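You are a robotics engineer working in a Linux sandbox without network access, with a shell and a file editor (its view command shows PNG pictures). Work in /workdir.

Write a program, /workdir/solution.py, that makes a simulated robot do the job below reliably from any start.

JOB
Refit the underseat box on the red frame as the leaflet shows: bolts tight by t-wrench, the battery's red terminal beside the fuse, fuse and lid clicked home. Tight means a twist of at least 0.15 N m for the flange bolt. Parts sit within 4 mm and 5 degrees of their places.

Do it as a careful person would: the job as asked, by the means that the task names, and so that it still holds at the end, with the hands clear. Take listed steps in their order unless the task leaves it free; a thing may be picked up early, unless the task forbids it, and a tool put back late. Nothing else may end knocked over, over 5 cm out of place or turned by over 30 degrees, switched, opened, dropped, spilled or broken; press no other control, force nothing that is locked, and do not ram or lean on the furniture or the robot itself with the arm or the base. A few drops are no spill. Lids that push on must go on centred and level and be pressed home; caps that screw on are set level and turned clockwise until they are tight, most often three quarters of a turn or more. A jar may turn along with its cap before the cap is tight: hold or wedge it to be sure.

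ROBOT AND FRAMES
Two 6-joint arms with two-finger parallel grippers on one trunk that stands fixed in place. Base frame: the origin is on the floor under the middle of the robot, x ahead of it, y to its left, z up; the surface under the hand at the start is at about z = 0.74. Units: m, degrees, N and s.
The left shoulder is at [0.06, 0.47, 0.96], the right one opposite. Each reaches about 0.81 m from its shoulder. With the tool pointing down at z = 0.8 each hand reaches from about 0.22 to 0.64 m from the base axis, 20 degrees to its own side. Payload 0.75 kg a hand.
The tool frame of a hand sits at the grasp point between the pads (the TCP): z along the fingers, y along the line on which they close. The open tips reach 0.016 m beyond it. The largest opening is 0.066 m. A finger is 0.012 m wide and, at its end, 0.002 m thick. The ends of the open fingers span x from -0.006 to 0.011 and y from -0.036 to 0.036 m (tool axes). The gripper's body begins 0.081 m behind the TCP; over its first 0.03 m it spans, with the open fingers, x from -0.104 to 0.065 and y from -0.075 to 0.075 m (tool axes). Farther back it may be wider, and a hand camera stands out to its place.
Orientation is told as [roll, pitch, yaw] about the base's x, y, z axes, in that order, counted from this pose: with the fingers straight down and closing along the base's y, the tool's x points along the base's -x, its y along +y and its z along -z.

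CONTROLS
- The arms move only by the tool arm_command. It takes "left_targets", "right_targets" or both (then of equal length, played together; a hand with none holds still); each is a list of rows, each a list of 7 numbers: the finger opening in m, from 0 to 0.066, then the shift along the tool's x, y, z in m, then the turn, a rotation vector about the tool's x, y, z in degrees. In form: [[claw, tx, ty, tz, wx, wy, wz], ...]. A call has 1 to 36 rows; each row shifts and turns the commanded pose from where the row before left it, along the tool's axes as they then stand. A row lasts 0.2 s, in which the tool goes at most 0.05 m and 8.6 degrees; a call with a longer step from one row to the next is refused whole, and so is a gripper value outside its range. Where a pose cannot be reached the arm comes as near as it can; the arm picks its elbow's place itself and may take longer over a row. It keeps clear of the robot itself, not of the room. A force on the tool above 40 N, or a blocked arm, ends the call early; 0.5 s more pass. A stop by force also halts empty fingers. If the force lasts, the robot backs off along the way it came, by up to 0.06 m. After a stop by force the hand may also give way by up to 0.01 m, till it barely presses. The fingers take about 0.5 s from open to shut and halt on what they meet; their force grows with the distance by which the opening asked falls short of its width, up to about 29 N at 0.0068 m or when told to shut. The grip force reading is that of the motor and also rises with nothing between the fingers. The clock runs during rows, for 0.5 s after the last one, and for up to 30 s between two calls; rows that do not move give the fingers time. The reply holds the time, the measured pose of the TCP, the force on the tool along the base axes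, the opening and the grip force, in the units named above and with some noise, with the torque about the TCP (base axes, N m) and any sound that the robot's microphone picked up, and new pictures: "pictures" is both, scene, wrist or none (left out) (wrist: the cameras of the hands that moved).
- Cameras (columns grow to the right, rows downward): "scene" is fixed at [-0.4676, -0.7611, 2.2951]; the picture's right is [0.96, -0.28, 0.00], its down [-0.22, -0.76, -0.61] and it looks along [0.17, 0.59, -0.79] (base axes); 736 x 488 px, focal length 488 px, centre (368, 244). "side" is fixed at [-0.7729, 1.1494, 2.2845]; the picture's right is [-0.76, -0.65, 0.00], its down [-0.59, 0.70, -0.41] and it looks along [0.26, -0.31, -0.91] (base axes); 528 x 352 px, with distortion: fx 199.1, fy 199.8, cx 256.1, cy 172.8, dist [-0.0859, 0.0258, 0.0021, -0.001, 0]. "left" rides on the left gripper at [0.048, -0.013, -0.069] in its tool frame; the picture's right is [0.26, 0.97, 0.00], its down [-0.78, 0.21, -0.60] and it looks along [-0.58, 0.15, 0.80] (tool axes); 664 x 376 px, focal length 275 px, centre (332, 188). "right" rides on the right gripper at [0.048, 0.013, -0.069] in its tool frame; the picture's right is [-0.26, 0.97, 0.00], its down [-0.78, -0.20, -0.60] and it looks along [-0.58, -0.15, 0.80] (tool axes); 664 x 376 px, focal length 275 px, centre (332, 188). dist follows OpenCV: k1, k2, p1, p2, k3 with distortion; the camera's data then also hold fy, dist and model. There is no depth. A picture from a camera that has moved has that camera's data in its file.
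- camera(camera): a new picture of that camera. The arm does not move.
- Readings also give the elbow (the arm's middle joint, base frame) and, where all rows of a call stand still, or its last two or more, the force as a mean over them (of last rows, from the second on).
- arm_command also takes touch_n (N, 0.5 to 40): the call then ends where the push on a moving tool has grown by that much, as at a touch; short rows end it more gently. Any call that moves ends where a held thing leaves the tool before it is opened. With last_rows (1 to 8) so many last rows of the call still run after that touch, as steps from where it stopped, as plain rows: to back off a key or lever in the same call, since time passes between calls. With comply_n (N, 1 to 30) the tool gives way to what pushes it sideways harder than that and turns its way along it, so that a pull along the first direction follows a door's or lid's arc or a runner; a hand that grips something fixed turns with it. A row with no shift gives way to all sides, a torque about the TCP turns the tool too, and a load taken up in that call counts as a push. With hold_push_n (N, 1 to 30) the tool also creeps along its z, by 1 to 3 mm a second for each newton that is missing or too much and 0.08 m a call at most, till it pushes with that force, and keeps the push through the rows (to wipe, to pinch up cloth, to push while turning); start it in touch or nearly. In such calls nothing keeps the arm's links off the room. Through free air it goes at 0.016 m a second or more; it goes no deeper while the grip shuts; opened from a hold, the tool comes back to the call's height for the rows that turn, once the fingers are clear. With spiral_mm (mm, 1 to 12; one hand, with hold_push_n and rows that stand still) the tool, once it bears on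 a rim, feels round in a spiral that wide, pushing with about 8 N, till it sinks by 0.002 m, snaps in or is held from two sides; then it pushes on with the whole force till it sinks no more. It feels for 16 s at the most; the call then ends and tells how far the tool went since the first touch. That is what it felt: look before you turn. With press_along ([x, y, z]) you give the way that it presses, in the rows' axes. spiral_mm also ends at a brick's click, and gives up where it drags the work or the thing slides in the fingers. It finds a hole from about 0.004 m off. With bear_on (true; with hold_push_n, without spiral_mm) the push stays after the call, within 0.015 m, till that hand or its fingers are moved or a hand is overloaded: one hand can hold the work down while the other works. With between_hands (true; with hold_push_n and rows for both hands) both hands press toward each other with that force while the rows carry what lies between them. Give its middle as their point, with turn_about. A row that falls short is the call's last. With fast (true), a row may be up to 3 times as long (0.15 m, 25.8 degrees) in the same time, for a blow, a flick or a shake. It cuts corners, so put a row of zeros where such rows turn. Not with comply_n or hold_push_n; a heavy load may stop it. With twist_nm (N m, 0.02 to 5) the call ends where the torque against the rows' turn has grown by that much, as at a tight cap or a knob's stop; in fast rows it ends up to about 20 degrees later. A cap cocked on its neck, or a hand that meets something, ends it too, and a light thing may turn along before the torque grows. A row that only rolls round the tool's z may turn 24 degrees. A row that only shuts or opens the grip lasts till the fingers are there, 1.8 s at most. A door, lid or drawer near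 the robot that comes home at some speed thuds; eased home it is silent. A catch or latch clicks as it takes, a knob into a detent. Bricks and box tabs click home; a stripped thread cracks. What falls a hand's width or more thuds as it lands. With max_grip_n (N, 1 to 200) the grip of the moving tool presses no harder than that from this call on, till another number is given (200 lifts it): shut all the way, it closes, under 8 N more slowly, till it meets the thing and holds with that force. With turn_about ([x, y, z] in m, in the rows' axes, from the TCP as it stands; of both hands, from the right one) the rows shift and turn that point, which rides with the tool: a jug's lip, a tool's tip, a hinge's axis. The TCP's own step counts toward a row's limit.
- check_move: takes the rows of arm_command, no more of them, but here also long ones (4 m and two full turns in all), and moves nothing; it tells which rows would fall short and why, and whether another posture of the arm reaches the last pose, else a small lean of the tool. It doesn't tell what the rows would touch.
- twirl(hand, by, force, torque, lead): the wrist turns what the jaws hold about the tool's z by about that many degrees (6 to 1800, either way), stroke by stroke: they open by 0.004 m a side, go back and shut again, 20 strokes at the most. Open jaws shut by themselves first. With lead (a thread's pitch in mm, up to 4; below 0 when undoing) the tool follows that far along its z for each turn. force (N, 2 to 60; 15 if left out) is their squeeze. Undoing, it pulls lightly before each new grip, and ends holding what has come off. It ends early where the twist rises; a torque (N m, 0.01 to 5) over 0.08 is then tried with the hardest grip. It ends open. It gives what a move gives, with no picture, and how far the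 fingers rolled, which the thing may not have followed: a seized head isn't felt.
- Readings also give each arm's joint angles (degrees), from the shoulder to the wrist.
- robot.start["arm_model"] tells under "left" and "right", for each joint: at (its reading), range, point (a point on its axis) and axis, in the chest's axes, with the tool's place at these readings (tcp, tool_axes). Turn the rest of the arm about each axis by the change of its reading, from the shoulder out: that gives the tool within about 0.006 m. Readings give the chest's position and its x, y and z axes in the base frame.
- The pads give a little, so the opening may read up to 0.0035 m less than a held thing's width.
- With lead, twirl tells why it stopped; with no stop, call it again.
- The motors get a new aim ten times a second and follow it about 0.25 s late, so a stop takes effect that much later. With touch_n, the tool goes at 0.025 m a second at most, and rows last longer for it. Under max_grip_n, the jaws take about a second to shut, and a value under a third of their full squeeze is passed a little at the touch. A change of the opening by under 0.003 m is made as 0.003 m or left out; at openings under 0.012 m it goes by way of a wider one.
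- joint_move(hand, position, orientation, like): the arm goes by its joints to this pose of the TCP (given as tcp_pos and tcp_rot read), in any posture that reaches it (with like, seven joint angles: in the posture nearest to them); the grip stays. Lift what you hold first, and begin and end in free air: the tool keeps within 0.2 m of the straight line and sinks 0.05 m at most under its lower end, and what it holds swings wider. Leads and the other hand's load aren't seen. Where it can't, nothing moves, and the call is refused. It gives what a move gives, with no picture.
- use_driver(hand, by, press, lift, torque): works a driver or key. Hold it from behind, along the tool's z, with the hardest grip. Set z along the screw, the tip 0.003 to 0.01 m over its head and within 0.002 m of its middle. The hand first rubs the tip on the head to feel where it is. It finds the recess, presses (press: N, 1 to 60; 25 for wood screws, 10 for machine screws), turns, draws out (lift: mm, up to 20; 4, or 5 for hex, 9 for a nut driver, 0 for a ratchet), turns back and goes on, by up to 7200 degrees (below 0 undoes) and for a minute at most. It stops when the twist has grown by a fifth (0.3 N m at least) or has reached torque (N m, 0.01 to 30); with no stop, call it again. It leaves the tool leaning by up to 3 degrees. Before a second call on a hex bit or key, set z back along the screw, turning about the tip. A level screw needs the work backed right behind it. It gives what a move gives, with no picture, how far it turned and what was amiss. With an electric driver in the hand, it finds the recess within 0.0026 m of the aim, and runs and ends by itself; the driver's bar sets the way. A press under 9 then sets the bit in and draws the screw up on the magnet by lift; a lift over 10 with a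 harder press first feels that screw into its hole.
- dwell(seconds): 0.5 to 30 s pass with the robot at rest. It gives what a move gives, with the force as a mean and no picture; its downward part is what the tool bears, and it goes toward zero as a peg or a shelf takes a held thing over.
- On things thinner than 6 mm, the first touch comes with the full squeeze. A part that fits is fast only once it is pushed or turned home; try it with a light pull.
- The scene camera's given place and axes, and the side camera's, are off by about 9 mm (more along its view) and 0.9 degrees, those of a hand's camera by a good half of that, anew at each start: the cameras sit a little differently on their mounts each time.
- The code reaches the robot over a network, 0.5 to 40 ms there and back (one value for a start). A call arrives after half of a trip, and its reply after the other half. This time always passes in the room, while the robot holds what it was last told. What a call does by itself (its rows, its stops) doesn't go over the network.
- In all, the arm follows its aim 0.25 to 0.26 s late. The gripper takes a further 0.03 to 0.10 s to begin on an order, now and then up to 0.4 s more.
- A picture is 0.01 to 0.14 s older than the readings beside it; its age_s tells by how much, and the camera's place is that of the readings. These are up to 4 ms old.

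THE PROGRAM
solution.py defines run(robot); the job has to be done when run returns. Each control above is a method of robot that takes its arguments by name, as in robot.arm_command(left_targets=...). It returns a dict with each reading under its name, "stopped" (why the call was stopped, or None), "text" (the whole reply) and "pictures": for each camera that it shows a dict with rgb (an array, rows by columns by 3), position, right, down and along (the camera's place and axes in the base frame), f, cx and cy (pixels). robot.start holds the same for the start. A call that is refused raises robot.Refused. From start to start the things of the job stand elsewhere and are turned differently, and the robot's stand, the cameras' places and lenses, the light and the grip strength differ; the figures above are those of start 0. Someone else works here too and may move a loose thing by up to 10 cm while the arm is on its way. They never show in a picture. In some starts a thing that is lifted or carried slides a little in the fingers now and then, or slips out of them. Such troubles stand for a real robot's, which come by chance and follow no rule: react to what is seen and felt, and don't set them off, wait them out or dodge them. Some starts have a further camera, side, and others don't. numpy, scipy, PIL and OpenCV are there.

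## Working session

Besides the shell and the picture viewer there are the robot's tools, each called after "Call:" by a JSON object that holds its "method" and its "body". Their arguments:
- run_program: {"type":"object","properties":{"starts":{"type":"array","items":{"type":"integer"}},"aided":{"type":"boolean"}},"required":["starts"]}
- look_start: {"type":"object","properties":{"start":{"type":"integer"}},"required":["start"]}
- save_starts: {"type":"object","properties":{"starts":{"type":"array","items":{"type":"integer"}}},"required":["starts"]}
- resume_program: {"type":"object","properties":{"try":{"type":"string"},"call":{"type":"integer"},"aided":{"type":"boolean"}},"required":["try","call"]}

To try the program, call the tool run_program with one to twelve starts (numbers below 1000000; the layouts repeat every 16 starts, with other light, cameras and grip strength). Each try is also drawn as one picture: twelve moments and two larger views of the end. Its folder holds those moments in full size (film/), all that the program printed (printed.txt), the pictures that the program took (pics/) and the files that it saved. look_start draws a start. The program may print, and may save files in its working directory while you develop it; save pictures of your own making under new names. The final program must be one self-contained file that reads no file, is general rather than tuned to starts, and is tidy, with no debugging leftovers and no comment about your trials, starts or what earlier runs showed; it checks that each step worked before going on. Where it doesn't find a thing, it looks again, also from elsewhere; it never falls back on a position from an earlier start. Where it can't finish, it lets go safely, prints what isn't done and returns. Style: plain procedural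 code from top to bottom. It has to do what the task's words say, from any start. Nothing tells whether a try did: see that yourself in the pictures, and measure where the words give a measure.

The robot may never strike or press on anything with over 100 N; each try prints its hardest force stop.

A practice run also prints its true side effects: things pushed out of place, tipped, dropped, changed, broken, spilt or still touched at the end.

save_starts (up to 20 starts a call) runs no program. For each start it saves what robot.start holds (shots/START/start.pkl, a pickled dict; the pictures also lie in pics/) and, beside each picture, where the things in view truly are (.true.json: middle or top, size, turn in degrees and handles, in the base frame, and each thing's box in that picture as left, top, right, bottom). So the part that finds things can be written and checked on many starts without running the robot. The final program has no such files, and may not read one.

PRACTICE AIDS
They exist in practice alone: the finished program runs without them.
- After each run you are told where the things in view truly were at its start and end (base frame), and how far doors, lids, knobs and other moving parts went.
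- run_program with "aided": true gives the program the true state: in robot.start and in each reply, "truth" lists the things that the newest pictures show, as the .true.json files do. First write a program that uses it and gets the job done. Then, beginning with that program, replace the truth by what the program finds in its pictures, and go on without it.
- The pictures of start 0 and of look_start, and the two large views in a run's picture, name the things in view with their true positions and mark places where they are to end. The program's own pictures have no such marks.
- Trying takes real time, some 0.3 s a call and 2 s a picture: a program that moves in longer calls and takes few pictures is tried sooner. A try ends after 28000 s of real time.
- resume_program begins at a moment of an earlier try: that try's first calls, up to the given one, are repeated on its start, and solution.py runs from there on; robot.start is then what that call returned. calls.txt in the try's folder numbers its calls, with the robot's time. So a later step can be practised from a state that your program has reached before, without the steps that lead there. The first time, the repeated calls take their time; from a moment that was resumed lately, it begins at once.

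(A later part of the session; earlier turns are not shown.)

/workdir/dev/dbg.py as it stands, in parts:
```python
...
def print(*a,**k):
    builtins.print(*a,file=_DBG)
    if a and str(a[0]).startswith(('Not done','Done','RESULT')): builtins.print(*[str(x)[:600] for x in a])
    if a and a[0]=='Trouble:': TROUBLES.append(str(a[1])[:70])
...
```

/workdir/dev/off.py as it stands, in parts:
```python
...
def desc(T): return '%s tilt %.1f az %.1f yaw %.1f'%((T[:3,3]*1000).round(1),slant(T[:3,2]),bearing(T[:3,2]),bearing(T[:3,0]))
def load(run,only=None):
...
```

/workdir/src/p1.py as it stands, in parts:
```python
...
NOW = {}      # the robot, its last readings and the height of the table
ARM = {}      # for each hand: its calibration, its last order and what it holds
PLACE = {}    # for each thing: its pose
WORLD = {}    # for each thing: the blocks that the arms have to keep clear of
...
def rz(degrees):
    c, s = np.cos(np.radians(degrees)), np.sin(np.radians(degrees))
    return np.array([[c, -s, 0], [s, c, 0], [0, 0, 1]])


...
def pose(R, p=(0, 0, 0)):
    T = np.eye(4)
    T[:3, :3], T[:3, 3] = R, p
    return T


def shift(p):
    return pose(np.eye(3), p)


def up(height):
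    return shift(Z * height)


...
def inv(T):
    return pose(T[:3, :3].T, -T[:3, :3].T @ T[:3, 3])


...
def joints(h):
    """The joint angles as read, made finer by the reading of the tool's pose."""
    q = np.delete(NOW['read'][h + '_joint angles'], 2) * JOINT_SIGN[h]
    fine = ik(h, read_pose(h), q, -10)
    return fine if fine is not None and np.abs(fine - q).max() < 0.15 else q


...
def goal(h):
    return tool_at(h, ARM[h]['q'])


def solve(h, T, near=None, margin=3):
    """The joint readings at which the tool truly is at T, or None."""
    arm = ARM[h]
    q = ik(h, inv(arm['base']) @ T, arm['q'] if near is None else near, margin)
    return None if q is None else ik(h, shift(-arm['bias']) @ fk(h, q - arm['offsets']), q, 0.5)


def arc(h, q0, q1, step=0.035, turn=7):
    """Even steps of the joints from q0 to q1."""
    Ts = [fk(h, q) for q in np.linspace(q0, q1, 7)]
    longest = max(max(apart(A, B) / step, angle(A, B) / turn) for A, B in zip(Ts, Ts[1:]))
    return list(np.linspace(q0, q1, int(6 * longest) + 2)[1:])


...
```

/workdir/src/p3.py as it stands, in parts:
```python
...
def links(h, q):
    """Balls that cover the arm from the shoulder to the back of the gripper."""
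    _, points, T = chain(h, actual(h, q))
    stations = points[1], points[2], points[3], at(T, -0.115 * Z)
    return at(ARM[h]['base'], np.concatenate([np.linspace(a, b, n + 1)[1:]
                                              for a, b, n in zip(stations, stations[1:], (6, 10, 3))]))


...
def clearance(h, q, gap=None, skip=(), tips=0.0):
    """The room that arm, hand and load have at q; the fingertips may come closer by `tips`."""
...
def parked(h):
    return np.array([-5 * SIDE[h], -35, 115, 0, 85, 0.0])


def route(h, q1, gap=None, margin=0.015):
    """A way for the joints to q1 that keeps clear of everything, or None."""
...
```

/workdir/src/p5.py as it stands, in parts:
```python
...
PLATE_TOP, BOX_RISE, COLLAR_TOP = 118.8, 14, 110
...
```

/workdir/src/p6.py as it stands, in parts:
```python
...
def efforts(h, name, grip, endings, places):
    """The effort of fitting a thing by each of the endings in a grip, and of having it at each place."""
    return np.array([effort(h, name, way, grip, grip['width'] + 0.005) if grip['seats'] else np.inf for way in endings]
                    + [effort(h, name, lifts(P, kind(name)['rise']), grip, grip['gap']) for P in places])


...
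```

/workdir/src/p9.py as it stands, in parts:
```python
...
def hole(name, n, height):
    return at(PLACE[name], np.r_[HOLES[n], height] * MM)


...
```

```bash
cd /workdir && cat src/p7c.py; cat dev/dbg.py dev/stop.py dev/mk.sh dev/off.py
```

```text
BOLTS = ['bolt %d' % n for n in (1, 2, 3, 4)]
BENCH = np.array([0.52, 0]), np.array([0.28, 0.66])    # the middle and the half size of what the hands can reach
SURE = 0.27                                            # a large thing that fits with this score is there
LIKELY, CERTAIN = 0.36, 0.45                           # the same for the likeness of a small one
COLOURS = np.array([[1, 1, 1], [2, 0, -2], [-1, 2, -1]]).T * [1 / 3, 0.7, 0.7]


def put(name, P):
    """Note where a thing is."""
    PLACE[name] = P
    WORLD[name] = kind(name)['blocks'](P)


def middle(name, P=None):
    return at(PLACE[name] if P is None else P, np.array(kind(name)['centre']) * MM)


def floors(place):
    """The heights above the table of what a small thing may lie on around a place."""
    heights = np.arange(30) * MM
    columns = [np.r_[xy, NOW['table'] + 0.5 * MM] + heights[:, None] * Z for xy in ring(6, 4) * MM + place[:2]]
    return {(heights + MM)[distances(c, BOLTS + ['fuse', 'astray']) < 0].max(initial=0) for c in columns}


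def redness(views, points):
    colours = [cv2.remap(view['rgb'], np.float32(project(view['camera'], points))[None], None, cv2.INTER_LINEAR)
               for view in views]
    return np.mean(np.log(np.array(colours) + 25.0) @ [1, -0.5, -0.5])


def distinctness(view, model, T):
    """How much the colours within a shape's outline differ from all around it, and from those of wood."""
    pixels = np.clip(project(view['camera'], at(T, model['points'])), 0, [WIDTH - 1, HEIGHT - 1])
    corner = np.maximum(pixels.min(0) - 10, 0).astype(int)
    part = tuple(slice(a, int(b) + 10) for a, b in zip(corner, pixels.max(0)))[::-1]
    free, image = view['free'][part], log_image(dict(rgb=view['rgb'][part]))
    mask = np.zeros_like(free)
    for faces in model['solids']:
        own = (model['points'] @ faces[:, :3].T - faces[:, 3]).max(1) < 0.1 * MM
        cv2.fillConvexPoly(mask, cv2.convexHull(np.int32((pixels[own] - corner) * 8 + 0.5)), 1, shift=3)
    away = cv2.distanceTransform(1 - mask, cv2.DIST_L2, 3)
    inside, around = image[cv2.erode(mask, np.ones((3, 3))) * free > 0], image[(away > 2.5) & (away < 8)]
    if min(len(inside), len(around)) < 10:
        return 0
    gaps = np.percentile(cdist(inside[::len(inside) // 300 + 1] @ COLOURS, around @ COLOURS), 3, axis=1)
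    return 0.5 * np.mean(gaps / (gaps + 0.08)) - 0.3 * max(0, np.percentile(inside @ [1, 0, -1], 75))


def likeness(name, views, T):
    """The pose near T of the fuse or a bolt, and how well its edges and colours bear it out."""
    model = kind(name)['model']
    T, score = refine(views, model, T, [1, 1, 0.7, 3, 3, 6], (1.3, 1, 1, 0, 0, 0))
    return T, score + sum(distinctness(view, model, T) for view in views) / max(len(views), 1)


def fit_small(name, views, place):
    """The pose and likeness of a bolt or fuse that lies, in whatever way, close to a place."""
    K, views = kind(name), showing(views, place)[:3]
    grid = np.pad(lattice((-11, 11), (-11, 11), (0, 0), 1.4) / MM, ((0, 0), (0, 3)))
    found = []
    for R, floor in product(K['lies'], floors(place)):
        for yaw in range(0, 360 if abs(R[2, 2]) < 0.9 else 180, 18):
            T = resting(K['model'], rz(yaw) @ R, np.r_[place[:2], NOW['table'] + floor])
            scores = edge_scores(views, K['model'], T, grid, 1.3)[0]
            found.append((scores.max(), shift(grid[scores.argmax(), :3] * MM) @ T))
    found.sort(key=lambda fit: -fit[0])
    P, score = max((likeness(name, views, T) for _, T in found[:8]), key=lambda fit: fit[1])
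    centre = middle(name, P)
    misses = sum(np.linalg.norm(centre - other) < 0.008 for other in NOW['missed'])
    taken = distances(centre[None], ('table', 'astray', name))[0] < 0.002
    return P, 0 if taken or misses > 2 else score


def fit_large(name, views, P):
    """The pose of a thing that stands at about P, or there the other way round, and its score."""
    views, spread = showing(views, middle(name, P))[:6], [2.5, 2.5, 1, 0.3, 0.3, 1.5]
    P, score = max((refine(views, kind(name)['model'], P @ pose(rz(turn)), spread) for turn in (0, 180)),
                   key=lambda fit: fit[1])
    if name == 'battery' and views:
        pad = lattice((-16, 6), (34, 54), (86.7, 86.7), 4)
        if redness(views, at(P, pad)) > redness(views, at(P, pad * [1, -1, 1])):
            P, score = refine(views, BATTERY, P @ pose(rz(180)), spread)
    return P, score


def find_large(name, views, centre, reach):
    """Find a thing in the views within `reach` of a place; tells if it is there."""
    floor = STAND_FLOOR * MM * (name == 'wrench')
    fits = [fit_large(name, views, P) for P in candidates(views, kind(name)['model'], np.eye(3), centre, reach, 3, floor)]
    P, score = max(fits, key=lambda fit: fit[1], default=(None, 0))
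    print('   found', name, P is not None and desc(P), round(score, 2))  # DBG
    if score > SURE:
        put(name, P)
    return score > SURE


def find_small(names, views, centre, reach):
    """Look closer at each place where the views hint at the fuse or a bolt, until these are all found."""
    if names == ['fuse']:
        places = [middle('fuse', P) for P in candidates(views, FUSE, ry(87), centre, reach, 15, 0.003)]
    else:
        places = specks(views, centre, reach)[:int(20 + 60 * np.max(reach))]
    close, tried, fits = [], [], []
    for place in places:
        if sum(score > CERTAIN for _, score in fits) == len(names):
            break
        covered = distances(place + np.outer([0, 0.02], Z), ('table', 'rack', 'astray')).min() < 0.003
        if covered or any(np.linalg.norm(place - other) < 0.007 for other in tried):
            continue
        tried.append(place)
        if len(showing(close, place, 0.26)) < 2:
            close = close[-20:] + look(place, 0.19, 2, ('astray',), (0, 35))
        P, score = fit_small(names[0], close, place)
        print('   speck', names[0], (place * 1000).round(), desc(P), round(score, 2), NOW['is'](names[0], P))  # DBG
        same = [fit for fit in fits if np.linalg.norm(middle(names[0], fit[0]) - middle(names[0], P)) < 0.011]
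        if score > max([LIKELY] + [fit[1] for fit in same]):
            fits = [fit for fit in fits if not any(fit is other for other in same)] + [(P, score)]
    for name, (P, _) in zip(names, sorted(fits, key=lambda fit: -fit[1])):
        put(name, P)
    return len(fits) >= len(names)


def map_room(marks):
    """From the marks of the survey: the free part of the bench, the leaning leaflet and the room's side."""
    R = rz(wrap(bearing(PLACE['frame'][:3, 0]), 90))
    bench = marks[np.abs(marks[:, 2] - NOW['table']) < 0.002] @ R
    low, high = np.percentile(bench, (0.3, 99.7), axis=0) / MM
    NOW['spots'] = lattice((low[0] + 25, high[0] - 25), (low[1] + 25, high[1] - 25), [NOW['table'] / MM] * 2, 15) @ R.T
    side = min(-620, low[1] - 70, at(PLACE['box'], outline('box'))[:, 1].min() / MM - 70)
    WORLD['room'] = [TRUNK, block(np.eye(4), (-600, 600), (-1200, side), (0, 2000))]
    heights = marks[:, 2] - NOW['table']
    raised = marks[(heights > 0.025) & (heights < 0.13) & (distances(marks, ('table',)) > 0.02)] - Z * NOW['table']
    best = (0,)
    for yaw in np.arange(-40, 40, 0.5):
        T = pose(rz(yaw) @ ry(-LEAFLET_SLOPE), Z * NOW['table'])
        local = raised @ T[:3, :3]
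        for depth in local[::len(local) // 100 + 1, 2]:
            flat = local[np.abs(local[:, 2] - depth) < 0.003]
            best = max(best, (len(flat), T, flat), key=lambda b: b[0])
    if best[0] > 7:
        (_, right, front), (_, left, _) = np.percentile(best[2], (2, 98), axis=0) / MM
        foot = -front / np.tan(np.radians(LEAFLET_SLOPE))
        WORLD['room'].append(block(best[1], (foot, foot + 335), (min(right, left - 450), max(left, right + 450)),
                                   (front - 200, front + 6)))


def explore():
    """Calibrate the arms and find everything."""
    WORLD.clear()
    PLACE.clear()
    WORLD['room'] = UNSEEN
    views = survey()
    marks = calibrate(views)
    for name in ('frame', 'box', 'battery', 'lid', 'rack', 'wrench'):
        if not find_large(name, views, *BENCH):
            raise Failed('the %s was not found' % name)
    stand = pose(rz(bearing(PLACE['rack'][:3, 0])), np.r_[PLACE['wrench'][:2, 3], NOW['table']])
    put('stand', stand)
    map_room(marks)
    find_small(['fuse'], views, *BENCH)
    find_small(BOLTS, views, *BENCH)


def seek(name):
    """Find a thing that isn't where it was: around that place, else anywhere on the bench."""
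    def find(views, centre, reach):
        return find_small([name], views, centre, reach) if 'lies' in kind(name) else find_large(name, views, centre, reach)

    WORLD.pop(name, None)
    if name in PLACE:
        centre = np.r_[middle(name)[:2], NOW['table']]
        size = np.linalg.norm(outline(name) - np.array(kind(name)['centre']) * MM, axis=1).max() / MM
        WORLD['astray'] = [block(shift(centre), *[(-size - 100, size + 100)] * 2, (0, min(2 * size, 120)))]
    found = name in PLACE and find(look(centre, 0.3, 6, list(WORLD), (0, 30)), centre, 0.14) or find(survey(), *BENCH)
    WORLD.pop('astray', None)
    if not found:
        raise Failed('the %s was not found' % name)


def in_place(name, views):
    """Tell if the views show a thing about where it is believed to be, and note where exactly."""
    if 'lies' in kind(name):
        P, score = fit_small(name, views, middle(name))
    else:
        P, score = refine(showing(views, middle(name)), kind(name)['model'], PLACE[name], [3, 3, 0.5, 0.2, 0.2, 2.5])
    print('   see', name, desc(P), round(score, 2), NOW['is'](name, P))  # DBG
    there = score > (LIKELY if 'lies' in kind(name) else SURE)
    if there:
        put(name, P)
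    return there


def locate(name):
    """Look where a thing is now, and also its large neighbours: someone may have moved them."""
    for attempt in range(3):
        if name in WORLD:
            views = look(middle(name), 0.16 if 'lies' in kind(name) else 0.22, 2, (name,))
            if in_place(name, views):
                break
        seek(name)
    else:
        raise Failed('the %s was not found' % name)
    for other in ('battery', 'lid'):
        if other != name and other not in FITTED and np.linalg.norm((middle(other) - middle(name))[:2]) < 0.27:
            if not (other in WORLD and (in_place(other, showing(views, middle(other), 0.3))
                                        or in_place(other, look(middle(other), 0.25, 2, (other,))))):
                seek(other)
import pickle,time,traceback
np.set_printoptions(suppress=True,linewidth=200,precision=3)
import builtins
_DBG=open('debug.txt','w',buffering=1)
def print(*a,**k):
    builtins.print(*a,file=_DBG)
    if a and str(a[0]).startswith(('Not done','Done','RESULT')): builtins.print(*[str(x)[:600] for x in a])
    if a and a[0]=='Trouble:': TROUBLES.append(str(a[1])[:70])
TROUBLES=[];LOG=[];EXTRA=[];PICS=[];SEEN=set()
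_call,_snap=call,snap
def call(control,**kw):
    r=_call(control,**kw)
    if 'truth' in r: NOW['truth']=r['truth']
    for l in r['text'].split('\n'):
        k=l.split(':')[0]
        if not any(s in k for s in('_tcp','_force','_torque','_gap','_joint','_elbow','chest','allow a turn','mean force','age_s','camera','picture','taken','stops so far')) and k!='t' and l.strip(): print('   [%d %s] %s'%(BASE[0]+len(LOG)+1,control,l[:300]))
    LOG.append((control,kw,{k:v for k,v in r.items() if k not in('pictures',)}))
    return r
def snap(h):
    v=_snap(h);v['call']=len(LOG);v['truth']=NOW.get('truth');v['t']=NOW['read']['t'];v['other']=joints(OTHER[h]);PICS.append({k:x for k,x in v.items() if k not in('rgb','free')});return v
def dump():
    pickle.dump(dict(log=LOG,pics=PICS,arm=ARM,world=WORLD,place=PLACE,extra=EXTRA,now={k:v for k,v in NOW.items() if k not in('robot','is','spy')}),open('log.pkl','wb'))
def desc(T): return '%s tilt %.1f az %.1f yaw %.1f'%((T[:3,3]*1000).round(1),slant(T[:3,2]),bearing(T[:3,2]),bearing(T[:3,0]))
def show(tag,h):
    r=NOW['read'];print('[%d]'%len(LOG),tag,'t',r['t'],'pad',(at(here(h),PAD)*1000).round(1),'miss',((at(here(h),PAD)-at(goal(h),PAD))*1000).round(1),'dq',(joints(h)-ARM[h]['q']).round(1),'F',r[h+'_wrist_force'],'M',r[h+'_ft_torque'],'gap',r[h+'_finger_gap'],r[h+'_finger_force'])
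def tell(*names):
    for t in NOW.get('truth') or []:
        if any(n in t['name'] for n in names): print('   truth',t['name'],t['centre'],t['yaw'],t['tilt'],{k:v for k,v in t.items() if k not in('name','centre','yaw','tilt','size','box','foot_top_z')})
_settle=settle
def settle(h,T,point=PAD,*a,**k):
    n=len(LOG);r=_settle(h,T,point,*a,**k)
    print('   settle',r,len(LOG)-n,((at(here(h),point)-at(T,point))*1000).round(1),rvec((here(h)@inv(T))[:3,:3]).round(1));return r
NAMES={'box':'underseat box','battery':'slim battery','lid':'battery lid','fuse':'fuse block','bolt':'flange bolt','wrench':'short t-wrench'}
def truly(name,P):
    "nearest true thing of that kind in the recent pictures"
    n=name.split()[0];m=KIND[n]['model']['points'];c=at(P,(m.min(0)+m.max(0))/2)
    for v in PICS[::-1][:12]:
        L=[(np.linalg.norm(c-t['centre']),i,t) for i,t in enumerate(v['truth'] or []) if t['name']==NAMES[n]]
        if L and min(L)[0]<0.03:
            t=min(L)[2];return '| TRUE off %s yaw %.0f tilt %.0f'%(((c-t['centre'])*1000).round(1),t['yaw'],t['tilt'])
    return '| none'
def spy(h):
    if 'truth' not in NOW: return ''
    snap(h);return truly(ARM[h]['thing'],held(h))
NOW['is']=truly;NOW['spy']=spy
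import glob,os
BASE=[0];STOP=[99];TRIES=[9]
_do=do
def state(): return dict(arm=ARM,world=WORLD,place=PLACE,fitted=FITTED,threads={n:(p,[{k:v[k] for k in('hand','q')} for v in V]) for n,(p,V) in THREADS.items()},now={k:v for k,v in NOW.items() if k not in('robot','is','spy')},random=RANDOM.bit_generator.state)
def do(step,arguments):
    k=next((i for i,s in enumerate(STEPS) if s[1:]==(step,arguments)),-1)
    if k>=STOP[0]: return False
    if k>=0:
        call('dwell',seconds=0.5)
        pickle.dump(dict(state(),k=k,calls=BASE[0]+len(LOG)),open('ck_%02d.pkl'%k,'wb'))
    print('== step',k,STEPS[k][0] if k>=0 else 'end','call',BASE[0]+len(LOG),'t',NOW['read']['t'],'cpu %.0f'%time.process_time(),'pics',len(PICS),time.strftime('%H:%M:%S'))
    def traced(*a):
        try: step(*a)
        except Failed: print(''.join(traceback.format_exc().splitlines(True)[3::2][:0]),[f.name for f in traceback.extract_tb(sys.exc_info()[2])]);raise
    n=[0]
    def limited(*a):
        n[0]+=1
        if n[0]>TRIES[0] and k>=0: raise KeyboardInterrupt
        traced(*a)
    try: return _do(limited,arguments)
    except KeyboardInterrupt: return False
import sys
_run,_begin=run,begin
def resume(robot):
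    for f in sorted(glob.glob('/workdir/runs/*/ck_*.pkl'),key=os.path.getmtime)[::-1]:
        D=pickle.load(open(f,'rb'));r=D['now']['read']
        if abs(r['t']-robot.start['t'])<0.35 and np.abs(np.subtract(r['left_tcp_pos'],robot.start['left_tcp_pos'])).max()<0.002:
            ARM.update(D['arm']);WORLD.update(D['world']);PLACE.update(D['place']);FITTED.update(D['fitted']);THREADS.update(D.get('threads',{}));NOW.update(D['now']);RANDOM.bit_generator.state=D['random']
            NOW.update(robot=robot,read=robot.start);cv2.setNumThreads(1);BASE[0]=D['calls'];print('resumed',f);return D['k']
    raise RuntimeError('no checkpoint at %s'%robot.start['t'])
def run(robot):
    try:
        if robot.start['t']==0: return _run(robot)
        left=STEPS[resume(robot):]
        while left and do(*left[0][1:]): left.pop(0)
        do(recover,())
        print('Not done: '+left[0][0] if left else 'Done.')
    except BaseException: print(traceback.format_exc());raise
    finally:
        print('RESULT t',NOW['read']['t'],'cpu %.0f'%time.process_time(),'calls',len(LOG),'pics',len(PICS),'troubles',TROUBLES);dump()
STOP[0]=4;TRIES[0]=1
#!/bin/bash
# usage: mk.sh [dev modules...]  -> solution.py = src/p*.py + dev modules
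cd /workdir; f=""; for a in "$@"; do f="$f dev/$a.py"; done; cat src/p*.py $f > solution.py; python -c "import ast;ast.parse(open('solution.py').read())"
"offline access to the program's functions"
import pickle,sys,glob,time,json
for _f in sorted(glob.glob('/workdir/src/p*.py')): exec(compile(open(_f).read(),_f,'exec'))
exec(open('/workdir/dev/c0.py').read().split('def cal0')[0])
np.set_printoptions(precision=4,suppress=True,linewidth=200)
class Dummy:
    def __init__(s,n): s.start=pickle.load(open(f'/workdir/shots/{n}/start.pkl','rb'))
    Refused=RuntimeError
    def joint_move(s,**k): return s.start
def cal0():
    for h in HANDS: ARM[h]['base'],ARM[h]['offsets'],ARM[h]['mount']=[np.array(a) for a in CAL0[h]]
begin(Dummy(0));cal0()
def rundir(run): return glob.glob('/workdir/runs/%03d_*'%int(run))[0] if str(run).isdigit() else '/workdir/runs/'+run
def oldviews(run,calls=None):
    L=pickle.load(open(rundir(run)+'/log.pkl','rb'));V=[]
    for i,(n,kw,e,cmd) in enumerate(L):
        if 't' in e: NOW['read']=e
        for h,p in e.get('pictures',{}).items():
            if h in HANDS and (calls is None or i in calls): V.append(place_view(dict(hand=h,rgb=p['rgb'],q=joints(h),gap=opening(h),call=i)))
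    return V
def gam(im,g=0.7): return (255*(im/255)**g).astype(np.uint8)
def overlay(v,model,T,size=300,margin=12,g=0.8,solids=(),col=(0,255,0)):
    P,n,w=seen_edges(v,model,T,solids);al=project(v['camera'],at(T,model['points']))
    c=np.clip((al.min(0)+al.max(0))/2,0,[663,375]);r=min(np.ptp(al,axis=0).max()/2+margin,330);s=size/(2*r)
    M=np.array([[s,0,size/2-s*c[0]],[0,s,size/2-s*c[1]]])
    im=cv2.warpAffine(gam(v['rgb'],g),M,(size,size),flags=cv2.INTER_CUBIC)
    for p in project(v['camera'],P)*s+M[:,2]: cv2.circle(im,tuple(np.clip(p*4,-9999,9999).round().astype(int).tolist()),4,col,-1,shift=2)
    return im
def sheet(ims,cols=4,sc=1,labels=None,out='/workdir/tmp/a.png'):
    ims=[cv2.resize(np.ascontiguousarray(i),None,fx=sc,fy=sc,interpolation=cv2.INTER_AREA if sc<1 else cv2.INTER_CUBIC) for i in ims]
    h=max(i.shape[0] for i in ims);w=max(i.shape[1] for i in ims)
    M=np.zeros((h*((len(ims)+cols-1)//cols),w*cols,3),np.uint8)
    for j,i in enumerate(ims):
        if i.ndim==2: i=np.dstack([i]*3)
        i=i.copy()
        if labels is not None: cv2.putText(i,str(labels[j]),(3,14),0,0.5,(255,255,0),1)
        M[(j//cols)*h:(j//cols)*h+i.shape[0],(j%cols)*w:(j%cols)*w+i.shape[1]]=i
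    cv2.imwrite(out,M[:,:,::-1])
def desc(T): return '%s tilt %.1f az %.1f yaw %.1f'%((T[:3,3]*1000).round(1),slant(T[:3,2]),bearing(T[:3,2]),bearing(T[:3,0]))
def load(run,only=None):
    D=pickle.load(open(rundir(run)+'/log.pkl','rb'));ARM.update(D['arm']);[ARM[h].setdefault('bias',np.zeros(3)) for h in HANDS];WORLD.clear();WORLD.update(D['world']);NOW.update(D['now'])
    PLACE.clear();PLACE.update(D.get('place',{}));TENSORS.clear();NOW['extra']=D.get('extra')
    F=sorted((f for f in glob.glob(rundir(run)+'/pics/*t.png')),key=lambda f:int(f.split('/')[-1].split('_')[0]))[-len(D['pics']):]
    for i,v in enumerate(D['pics']):
        v['number']=(run,i)
        if 'rgb' not in v and (only is None or only(v)): v['rgb']=cv2.imread(F[i])[:,:,::-1].copy();assert v['hand'] in F[i]
        if 'rgb' in v: v['free']=free_pixels(v['hand'],v['gap'])
    return D['pics'],D['log']
def views0():
    "the 153 calibrated views of start 0 before anything was moved"
    V,R,*_=pickle.load(open('/workdir/tmp/kba_full.pkl','rb'));W=[]
    for v,T in zip(V,R[0]): W.append(dict(hand=v['h'],rgb=v['rgb'],camera=T,gap=v['gap'],free=free_pixels(v['h'],v['gap']),call=len(W)))
    return W
def seeing(V,p,far=0.3,border=40):
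    out=[]
    for v in V:
        u=project(v['camera'],p);d=np.linalg.norm(v['camera'][:3,3]-p)
        if d<far and border<u[0]<664-border and border<u[1]<376-border and v['free'][int(u[1]),int(u[0])] and (p-v['camera'][:3,3])@v['camera'][:3,2]>0: out.append((d,len(out),v))
    return [v for _,_,v in sorted(out)]
def fitdims(groups,build,p,spread,steps=(1,0.5,0.25),solids=()):
    "groups: list of [views,T]"
    p=dict(p)
    def sc(p):
        m=build(**p);return np.mean([edge_scores(V,m,T,np.zeros((1,6)),0,solids)[0][0] for V,T in groups])
    for st in steps:
        for g in groups: g[1]=refine(g[0],build(**p),g[1],spread,(1,0,0,0),solids)[0]
        best=sc(p)
        for k in p:
            for d in(st,-st):
                while True:
                    n=dict(p);n[k]+=d;s=sc(n)
                    if s<=best: break
                    p,best=n,s
        print(p,round(best,4),[desc(g[1]) for g in groups])
    return p
def ortho(v,O,ex,ey,w,h,res):
    W,H=int(w/res),int(h/res);T=v['camera']
    A=np.c_[np.array(ex)*res,np.array(ey)*res,np.array(O)-np.array(ex)*res*(W-1)/2-np.array(ey)*res*(H-1)/2-T[:3,3]]
    return cv2.warpPerspective(v['rgb'],LENS@T[:3,:3].T@A,(W,H),flags=cv2.INTER_CUBIC|cv2.WARP_INVERSE_MAP)
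def grid(im,res,step=0.01,c=(0,0),sg=(1,1)):
    im=im.copy();H,W=im.shape[:2]
    us=[[(int(round((k*step-c[ax])*sg[ax]/res+(N-1)/2)),k) for k in range(-200,200)] for ax,N in((0,W),(1,H))]
    for ax,N in((0,W),(1,H)):
        us[ax]=[(u,k) for u,k in us[ax] if 0<=u<N]
        for u,k in us[ax]:
            if k%2==0: cv2.putText(im,str(int(round(k*step*1000))),(u-10,12) if ax==0 else (2,u+4),0,0.35,(0,255,255),1)
    for u,_ in us[0]:
        for w,_ in us[1]: im[w,u]=(0,255,0)
    return im
```

```bash
cd /workdir; tail -60 runs/042_start0/debug.txt
```

```text
resumed /workdir/runs/040_start0/ck_01.pkl
== step 1 the box on the frame call 138 t 307.0 cpu 0 pics 0 06:19:18
   ring [-1.5 -0.6 -0.1] 0.31
   ring [-0.4 -0.8 -0.6] 0.29
   see box [ 549.7 -320.4  739.5] tilt 0.1 az 77.8 yaw -29.2 0.48 | none
   pre box right [ 514.6 -415.3  837.3] tilt 159.6 az 133.3 yaw -33.2 [0.  2.1 0.1] 0.41 | none
   settle True 3 [-0.4 -0.2  0.8] [-0.2  0.1 -0. ]
   settle True 2 [-0.3 -0.  -1.2] [-0.  -0.3  0.3]
   hold box [-4.3 -8.3 -9.7] tilt 5.6 az 94.1 yaw 2.5 0.54 0.0038 | none
   hold box [-1.3 -1.6 -1.1] tilt 0.8 az 52.7 yaw 0.7 0.67 0.0038 | none
   settle True 0 [0.8 0.1 1. ] [ 0.  -0.1  0. ]
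   box [496.1  50.4 753.6] tilt 0.1 az 130.0 yaw -90.4 0.5 | none
== step 2 lining up the box call 182 t 398.6 cpu 6 pics 14 06:19:52
   ring [ 2.2  0.8 -0.5] 0.52
   ring [ 0.5  0.  -0.5] 0.52
   line up {np.float64(-1.0): array([-2.2, -0.8,  0. ]), np.float64(1.0): array([-0.5, -0. ,  0. ])}
   box [496.2  50.2 753.6] tilt 0.1 az 111.2 yaw -90.3 0.48 | none
   settle True 3 [ 0.1 -0.2  0.5] [-0.1 -0.1 -0.2]
   settle True 0 [0.1 0.4 0. ] [ 0.  -0.1  0.1]
   settle True 5 [ 0.   0.2 -0.3] [-0.   0.2  0.2]
   ring [-0.3  0.6 -0.5] 0.52
   ring [-0.4 -0.1 -0.8] 0.52
   line up {np.float64(-1.0): array([ 0.3, -0.6,  0. ]), np.float64(1.0): array([0.4, 0.1, 0. ])}
== step 3 starting bolt 1 call 230 t 489.7 cpu 8 pics 29 06:20:22
   ring [-2.1 -0.   0.6] 0.51
   see bolt 1 [442.5 473.7 746.8] tilt 102.9 az 157.7 yaw -92.9 0.59 | TRUE off [ 1.  -0.5 -0.1] yaw -140 tilt 106
   see battery [544.5 351.9 740.3] tilt 0.1 az -124.9 yaw -114.4 0.0 | TRUE off [ 0.5 -0.2 -3.3] yaw -114 tilt 0
   see battery [544.8 351.8 739.9] tilt 0.1 az -149.9 yaw -114.4 0.48 | TRUE off [ 0.7 -0.2 -3.8] yaw -114 tilt 0
   see lid [597.5 505.5 741. ] tilt 0.1 az 8.5 yaw 169.3 0.45 | TRUE off [ 0.6 -0.5  1. ] yaw 169 tilt 0
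   pre bolt 1 left [442.5 473.7 757.9] tilt 176.9 az 157.7 yaw 157.7 [ 0.3 -0.1  0. ] 0.23 | TRUE off [ 1.3 -0.6 -0.1] yaw -140 tilt 106
   settle True 1 [-0.6  0.  -0.1] [ 0.1  0.1 -0.3]
   settle True 2 [-0.1  0.8 -0.2] [0.2 0.1 0.2]
   put down bolt 1 [282.7  -3.7 747.8] tilt 106.0 az 80.0 yaw -100.0
   see bolt 1 [282.4  -2.2 747.1] tilt 103.5 az 67.3 yaw 177.6 0.6 | TRUE off [ 0.2 -0.7  0.2] yaw 131 tilt 107
   pre bolt 1 left [282.5  -2.  758.1] tilt 177.5 az 67.3 yaw 67.3 [-0.3  0.2 -0.1] 0.22 | TRUE off [-0.1 -0.4  0.1] yaw 131 tilt 107
   settle True 0 [ 0.3 -0.1  0.8] [-0.2  0.   0.1]
   settle True 2 [ 0.3 -0.7  0.2] [-0.5 -0.  -0. ]
   put down bolt 1 [282.7  -3.7 747.8] tilt 106.0 az 80.0 yaw -100.0
   see bolt 1 [282.7  -2.2 747.1] tilt 102.6 az 79.3 yaw -170.5 0.62 | TRUE off [-0.4  0.4  0.2] yaw 143 tilt 107
   pre bolt 1 left [284.8   9.3 755.4] tilt 125.4 az -100.7 yaw 79.3 [-0.   0.6 -0.1] 0.34 | TRUE off [-0.5  1.   0. ] yaw 143 tilt 107
   settle True 1 [-0.4 -0.   0.2] [-0.1 -0.6 -0.2]
   settle True 0 [-0.3 -0.5  0.5] [-0.3  0.4  0.1]
   hold bolt 1 [ 0.4 -1.2  1.4] tilt 5.6 az 163.5 yaw -1.6 0.47 0.0126 | TRUE off [ 1.8  0.8 -0.9] yaw 151 tilt 102
 ['traced', 'start_bolt', 'fetch', 'go_above', 'travel']
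Trouble: there is no free way for the left arm
Trouble: there is no place for the bolt 1
Trouble: there is no place for the bolt 1
Trouble: there is no place for the bolt 1
Trouble: there is no place for the bolt 1
== step -1 end call 294 t 657.1 cpu 31 pics 44 06:21:30
 ['traced', 'recover', 'ways_on']
Trouble: there is no place for the bolt 1
Trouble: there is no place for the bolt 1
Trouble: there is no place for the bolt 1
Trouble: there is no place for the bolt 1
Trouble: there is no place for the bolt 1
Not done: starting bolt 1
RESULT t 666.2 cpu 31 calls 162 pics 44 troubles ['there is no free way for the left arm', 'there is no place for the bolt 1', 'there is no place for the bolt 1', 'there is no place for the bolt 1', 'there is no place for the bolt 1', 'there is no place for the bolt 1', 'there is no place for the bolt 1', 'there is no place for the bolt 1', 'there is no place for the bolt 1', 'there is no place for the bolt 1']
```

```bash
cd /workdir && export OMP_NUM_THREADS=1 && cat > tmp/t2.py <<'E'
exec(open('/workdir/dev/off.py').read())
V,L=load('042',lambda v:False)
h='left'
print(ARM[h]['thing'],desc(ARM[h]['inside']),ARM[h]['grip'])
print(desc(inv(ARM[h]['grip']['tool'])))
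n=0
seat=shift(hole('box',n,COLLAR_TOP)+0.0048*Z)
endings = [[up(z) @ seat @ pose(rz(yaw - turn)) for z, turn in ((0, 0), (0, 20), (0, 40), (0.03, 40), (0.03, 0))] for yaw in range(0, 360, 15)]
how=ARM[h]['grip']
for tool in (inv(ARM[h]['inside']), how['tool']):
    c=efforts(h,'bolt 1',dict(how,tool=tool),endings,[])
    print(c)
    k=c.argmin()
    T=endings[k][0]@inv(ARM[h]['inside'])
    q=solve(h, up(0.03) @ T, solve(h, T, parked(h), 1.5), 1.5)
    print(k,desc(T),q)
    if q is not None: print(clearance(h,q),clearance(h,q,skip=('load',)),clearance(h,q,skip=('other arm',)))
print(ARM[h]['q'],clearance(h,ARM[h]['q']))
for i,(c,kw,r) in enumerate(L):
    if i>140: print(i,c,r.get('left_joint angles'),r.get('stopped'))
E
python tmp/t2.py
```

```text
bolt 1 [ 3.   1.2 14.2] tilt 137.4 az -2.4 yaw 2.2 {'tool': array([[ 0.6691, -0.    ,  0.7431, -0.0107],
       [ 0.    , -1.    ,  0.    ,  0.    ],
       [ 0.7431,  0.    , -0.6691,  0.0095],
       [ 0.    ,  0.    ,  0.    ,  1.    ]]), 'width': 0.0126, 'gap': 0.024, 'dislike': 0.45511111111111113, 'seats': True}
[ 0.1  0.  14.3] tilt 132.0 az 0.0 yaw -0.0
[   inf    inf    inf 4.7917 4.792  4.7922 4.7905 4.7859    inf    inf    inf    inf    inf    inf    inf 4.709  4.708  4.7144 4.723  4.7334    inf    inf    inf    inf]
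16 [453.4 242.3 876.4] tilt 137.4 az -116.6 yaw -119.8 [-13.6577  29.9513  87.1944 -41.0057  79.2602 -59.0497]
0.02479482363977259 0.029712683134652418 0.02479482363977259
[   inf    inf    inf    inf 1.3509 2.6133    inf    inf    inf    inf    inf    inf    inf    inf    inf    inf    inf 1.3502 1.348  1.3445    inf    inf    inf    inf]
19 [444.5 244.  876.4] tilt 137.4 az -71.6 yaw -74.8 [-16.4072  12.4406 116.0649 -57.5622  41.3147 -78.6036]
0.02479482363977248 0.029959677319271183 0.02479482363977248
[ -49.5189    9.623    93.9756  125.8829  -51.622  -100.0439] 0.11579851705188485
141 camera None None
142 arm_command [5.0, -34.8, 0.0, 114.8, 0.0, 85.0, 0.0] None
143 camera None None
144 arm_command [4.9, -34.8, 0.0, 114.7, 0.0, 85.1, 0.0] None
145 arm_command [49.8, 38.4, 0.0, 108.9, -81.6, -39.3, 40.9] None
146 camera None None
147 arm_command [49.6, 43.0, 0.0, 107.1, -79.7, -40.6, 36.2] None
148 arm_command [49.5, 43.0, 0.0, 106.8, -79.7, -40.6, 35.8] None
149 arm_command [49.4, 44.5, 0.0, 106.1, -79.0, -41.3, 35.6] None
150 arm_command [49.4, 44.5, 0.0, 106.1, -79.0, -41.2, 35.4] None
151 arm_command [49.4, 39.3, 0.0, 107.4, -84.0, -40.4, 41.6] None
152 camera None None
153 arm_command [49.3, 34.9, 0.0, 108.1, -88.1, -40.1, 47.1] None
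154 arm_command [49.3, 30.5, 0.0, 108.2, -93.2, -40.0, 53.6] None
155 arm_command [49.4, 26.3, 0.0, 107.9, -98.3, -40.1, 60.7] None
156 arm_command [49.4, 22.5, 0.0, 107.2, -103.4, -41.0, 67.4] None
157 arm_command [49.5, 19.1, 0.0, 105.7, -108.8, -42.1, 74.5] None
158 arm_command [49.5, 16.1, 0.0, 103.5, -113.4, -44.0, 81.1] None
159 arm_command [49.5, 13.8, 0.0, 100.8, -118.3, -46.1, 88.0] None
160 arm_command [49.5, 11.8, 0.0, 97.4, -122.1, -48.8, 93.9] None
161 arm_command [49.6, 10.0, 0.0, 94.0, -126.0, -51.4, 100.0] None
```

```bash
cd /workdir && export OMP_NUM_THREADS=1 && cat >> tmp/t2.py <<'E'
NOW['read']=L[152][2] if 'left_tcp_pos' in L[152][2] else L[151][2]
ARM[h]['q']=joints(h);print(ARM[h]['q'],clearance(h,ARM[h]['q']),ARM[h]['gap'])
T=endings[16][0]@inv(ARM[h]['inside'])
print((endings[16][-1] - endings[16][0])[2, 3])
q=solve(h, up(0.03) @ T, solve(h, T, parked(h), 1.5), 1.5)
print(route(h,q) is None)
print([round(clearance(h,x),3) for x in arc(h,ARM[h]['q'],parked(h))])
print([round(clearance(h,x),3) for x in arc(h,parked(h),q)])
E
python tmp/t2.py | tail -5
```

```text
[-49.4248  39.3064 107.3441  83.8866 -40.4876 -41.5494] 0.0027038594927134008 0
0.030000000000000027
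True
[np.float64(-0.004), np.float64(0.002), np.float64(-0.008), np.float64(-0.004), np.float64(0.0), np.float64(0.013), np.float64(0.024), np.float64(0.038), np.float64(0.055), np.float64(0.068), np.float64(0.083), np.float64(0.094), np.float64(0.106), np.float64(0.116), np.float64(0.118), np.float64(0.118), np.float64(0.118), np.float64(0.119), np.float64(0.119), np.float64(0.119), np.float64(0.119), np.float64(0.119), np.float64(0.119), np.float64(0.118), np.float64(0.118), np.float64(0.115), np.float64(0.102), np.float64(0.088), np.float64(0.074), np.float64(0.06)]
[np.float64(0.086), np.float64(0.111), np.float64(0.118), np.float64(0.119), np.float64(0.119), np.float64(0.119), np.float64(0.118), np.float64(0.118), np.float64(0.117), np.float64(0.1), np.float64(0.083), np.float64(0.064), np.float64(0.045), np.float64(0.025)]
```

```bash
cd /workdir && export OMP_NUM_THREADS=1 && cat >> tmp/t2.py <<'E'
q0=ARM[h]['q']
for name in WORLD: print(name, round(clearance(h,q0,skip=[n for n in WORLD if n!=name]+['table','other arm']),4), end='; ')
print()
T0=goal(h)
for z in np.arange(0,0.19,0.02):
    q=solve(h,up(z)@T0,q0); print(z,q,clearance(h,q) if q is not None else None)
print(links(h,q0))
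print(desc(PLACE['box']),desc(PLACE['frame']))
E
python tmp/t2.py | tail -33
```

```text
[np.float64(-0.004), np.float64(0.002), np.float64(-0.008), np.float64(-0.004), np.float64(0.0), np.float64(0.013), np.float64(0.024), np.float64(0.038), np.float64(0.055), np.float64(0.068), np.float64(0.083), np.float64(0.094), np.float64(0.106), np.float64(0.116), np.float64(0.118), np.float64(0.118), np.float64(0.118), np.float64(0.119), np.float64(0.119), np.float64(0.119), np.float64(0.119), np.float64(0.119), np.float64(0.119), np.float64(0.118), np.float64(0.118), np.float64(0.115), np.float64(0.102), np.float64(0.088), np.float64(0.074), np.float64(0.06)]
[np.float64(0.086), np.float64(0.111), np.float64(0.118), np.float64(0.119), np.float64(0.119), np.float64(0.119), np.float64(0.118), np.float64(0.118), np.float64(0.117), np.float64(0.1), np.float64(0.083), np.float64(0.064), np.float64(0.045), np.float64(0.025)]
room 0.0352; frame 0.0027; battery 0.1691; lid 0.2237; rack 0.1061; wrench 0.1306; stand 0.2239; fuse 0.0735; bolt 2 0.2139; bolt 3 0.2306; bolt 4 0.1159; box 0.0219; 
0.0 [-49.4248  39.3064 107.3441  83.8866 -40.4876 -41.5494] 0.0027038594927135118
0.02 [-49.4332  36.2073 107.9136  86.7694 -40.2268 -45.3806] 0.0024759294866368853
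0.04 [-49.4416  33.2064 108.2321  89.8611 -40.0897 -49.4761] 0.004096851087512454
0.06 [-49.45    30.3177 108.299   93.1255 -40.1021 -53.7954] 0.019757495551936566
0.08 [-49.4584  27.5555 108.1143  96.517  -40.2861 -58.2888] 0.03391784115586072
0.1 [-49.4668  24.9335 107.6781  99.9831 -40.6593 -62.8999] 0.04859813357305688
0.12 [-49.4753  22.4651 106.9913 103.4679 -41.2336 -67.5692] 0.048658391044375304
0.14 [-49.4837  20.1627 106.0545 106.9161 -42.0147 -72.2386] 0.06404843058156728
0.16 [-49.4921  18.0374 104.8687 110.2773 -43.0027 -76.8551] 0.07762567070201698
0.18 [-49.5005  16.0992 103.4345 113.5086 -44.1924 -81.3742] 0.09570332597288334
[[0.0857 0.4404 0.9926]
 [0.1113 0.4109 1.0253]
 [0.137  0.3813 1.0579]
 [0.1627 0.3517 1.0905]
 [0.1883 0.3221 1.1232]
 [0.214  0.2926 1.1558]
 [0.2247 0.2801 1.1307]
 [0.2353 0.2676 1.1056]
 [0.246  0.2552 1.0805]
 [0.2566 0.2427 1.0553]
 [0.2673 0.2303 1.0302]
 [0.278  0.2178 1.0051]
 [0.2886 0.2053 0.98  ]
 [0.2993 0.1929 0.9549]
 [0.31   0.1804 0.9298]
 [0.3206 0.1679 0.9046]
 [0.3156 0.1455 0.8882]
 [0.3105 0.123  0.8718]
 [0.3055 0.1006 0.8554]]
[496.2  50.2 753.6] tilt 0.1 az 111.2 yaw -90.3 [495.6  50.1 741. ] tilt 0.2 az 58.9 yaw -90.3
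```

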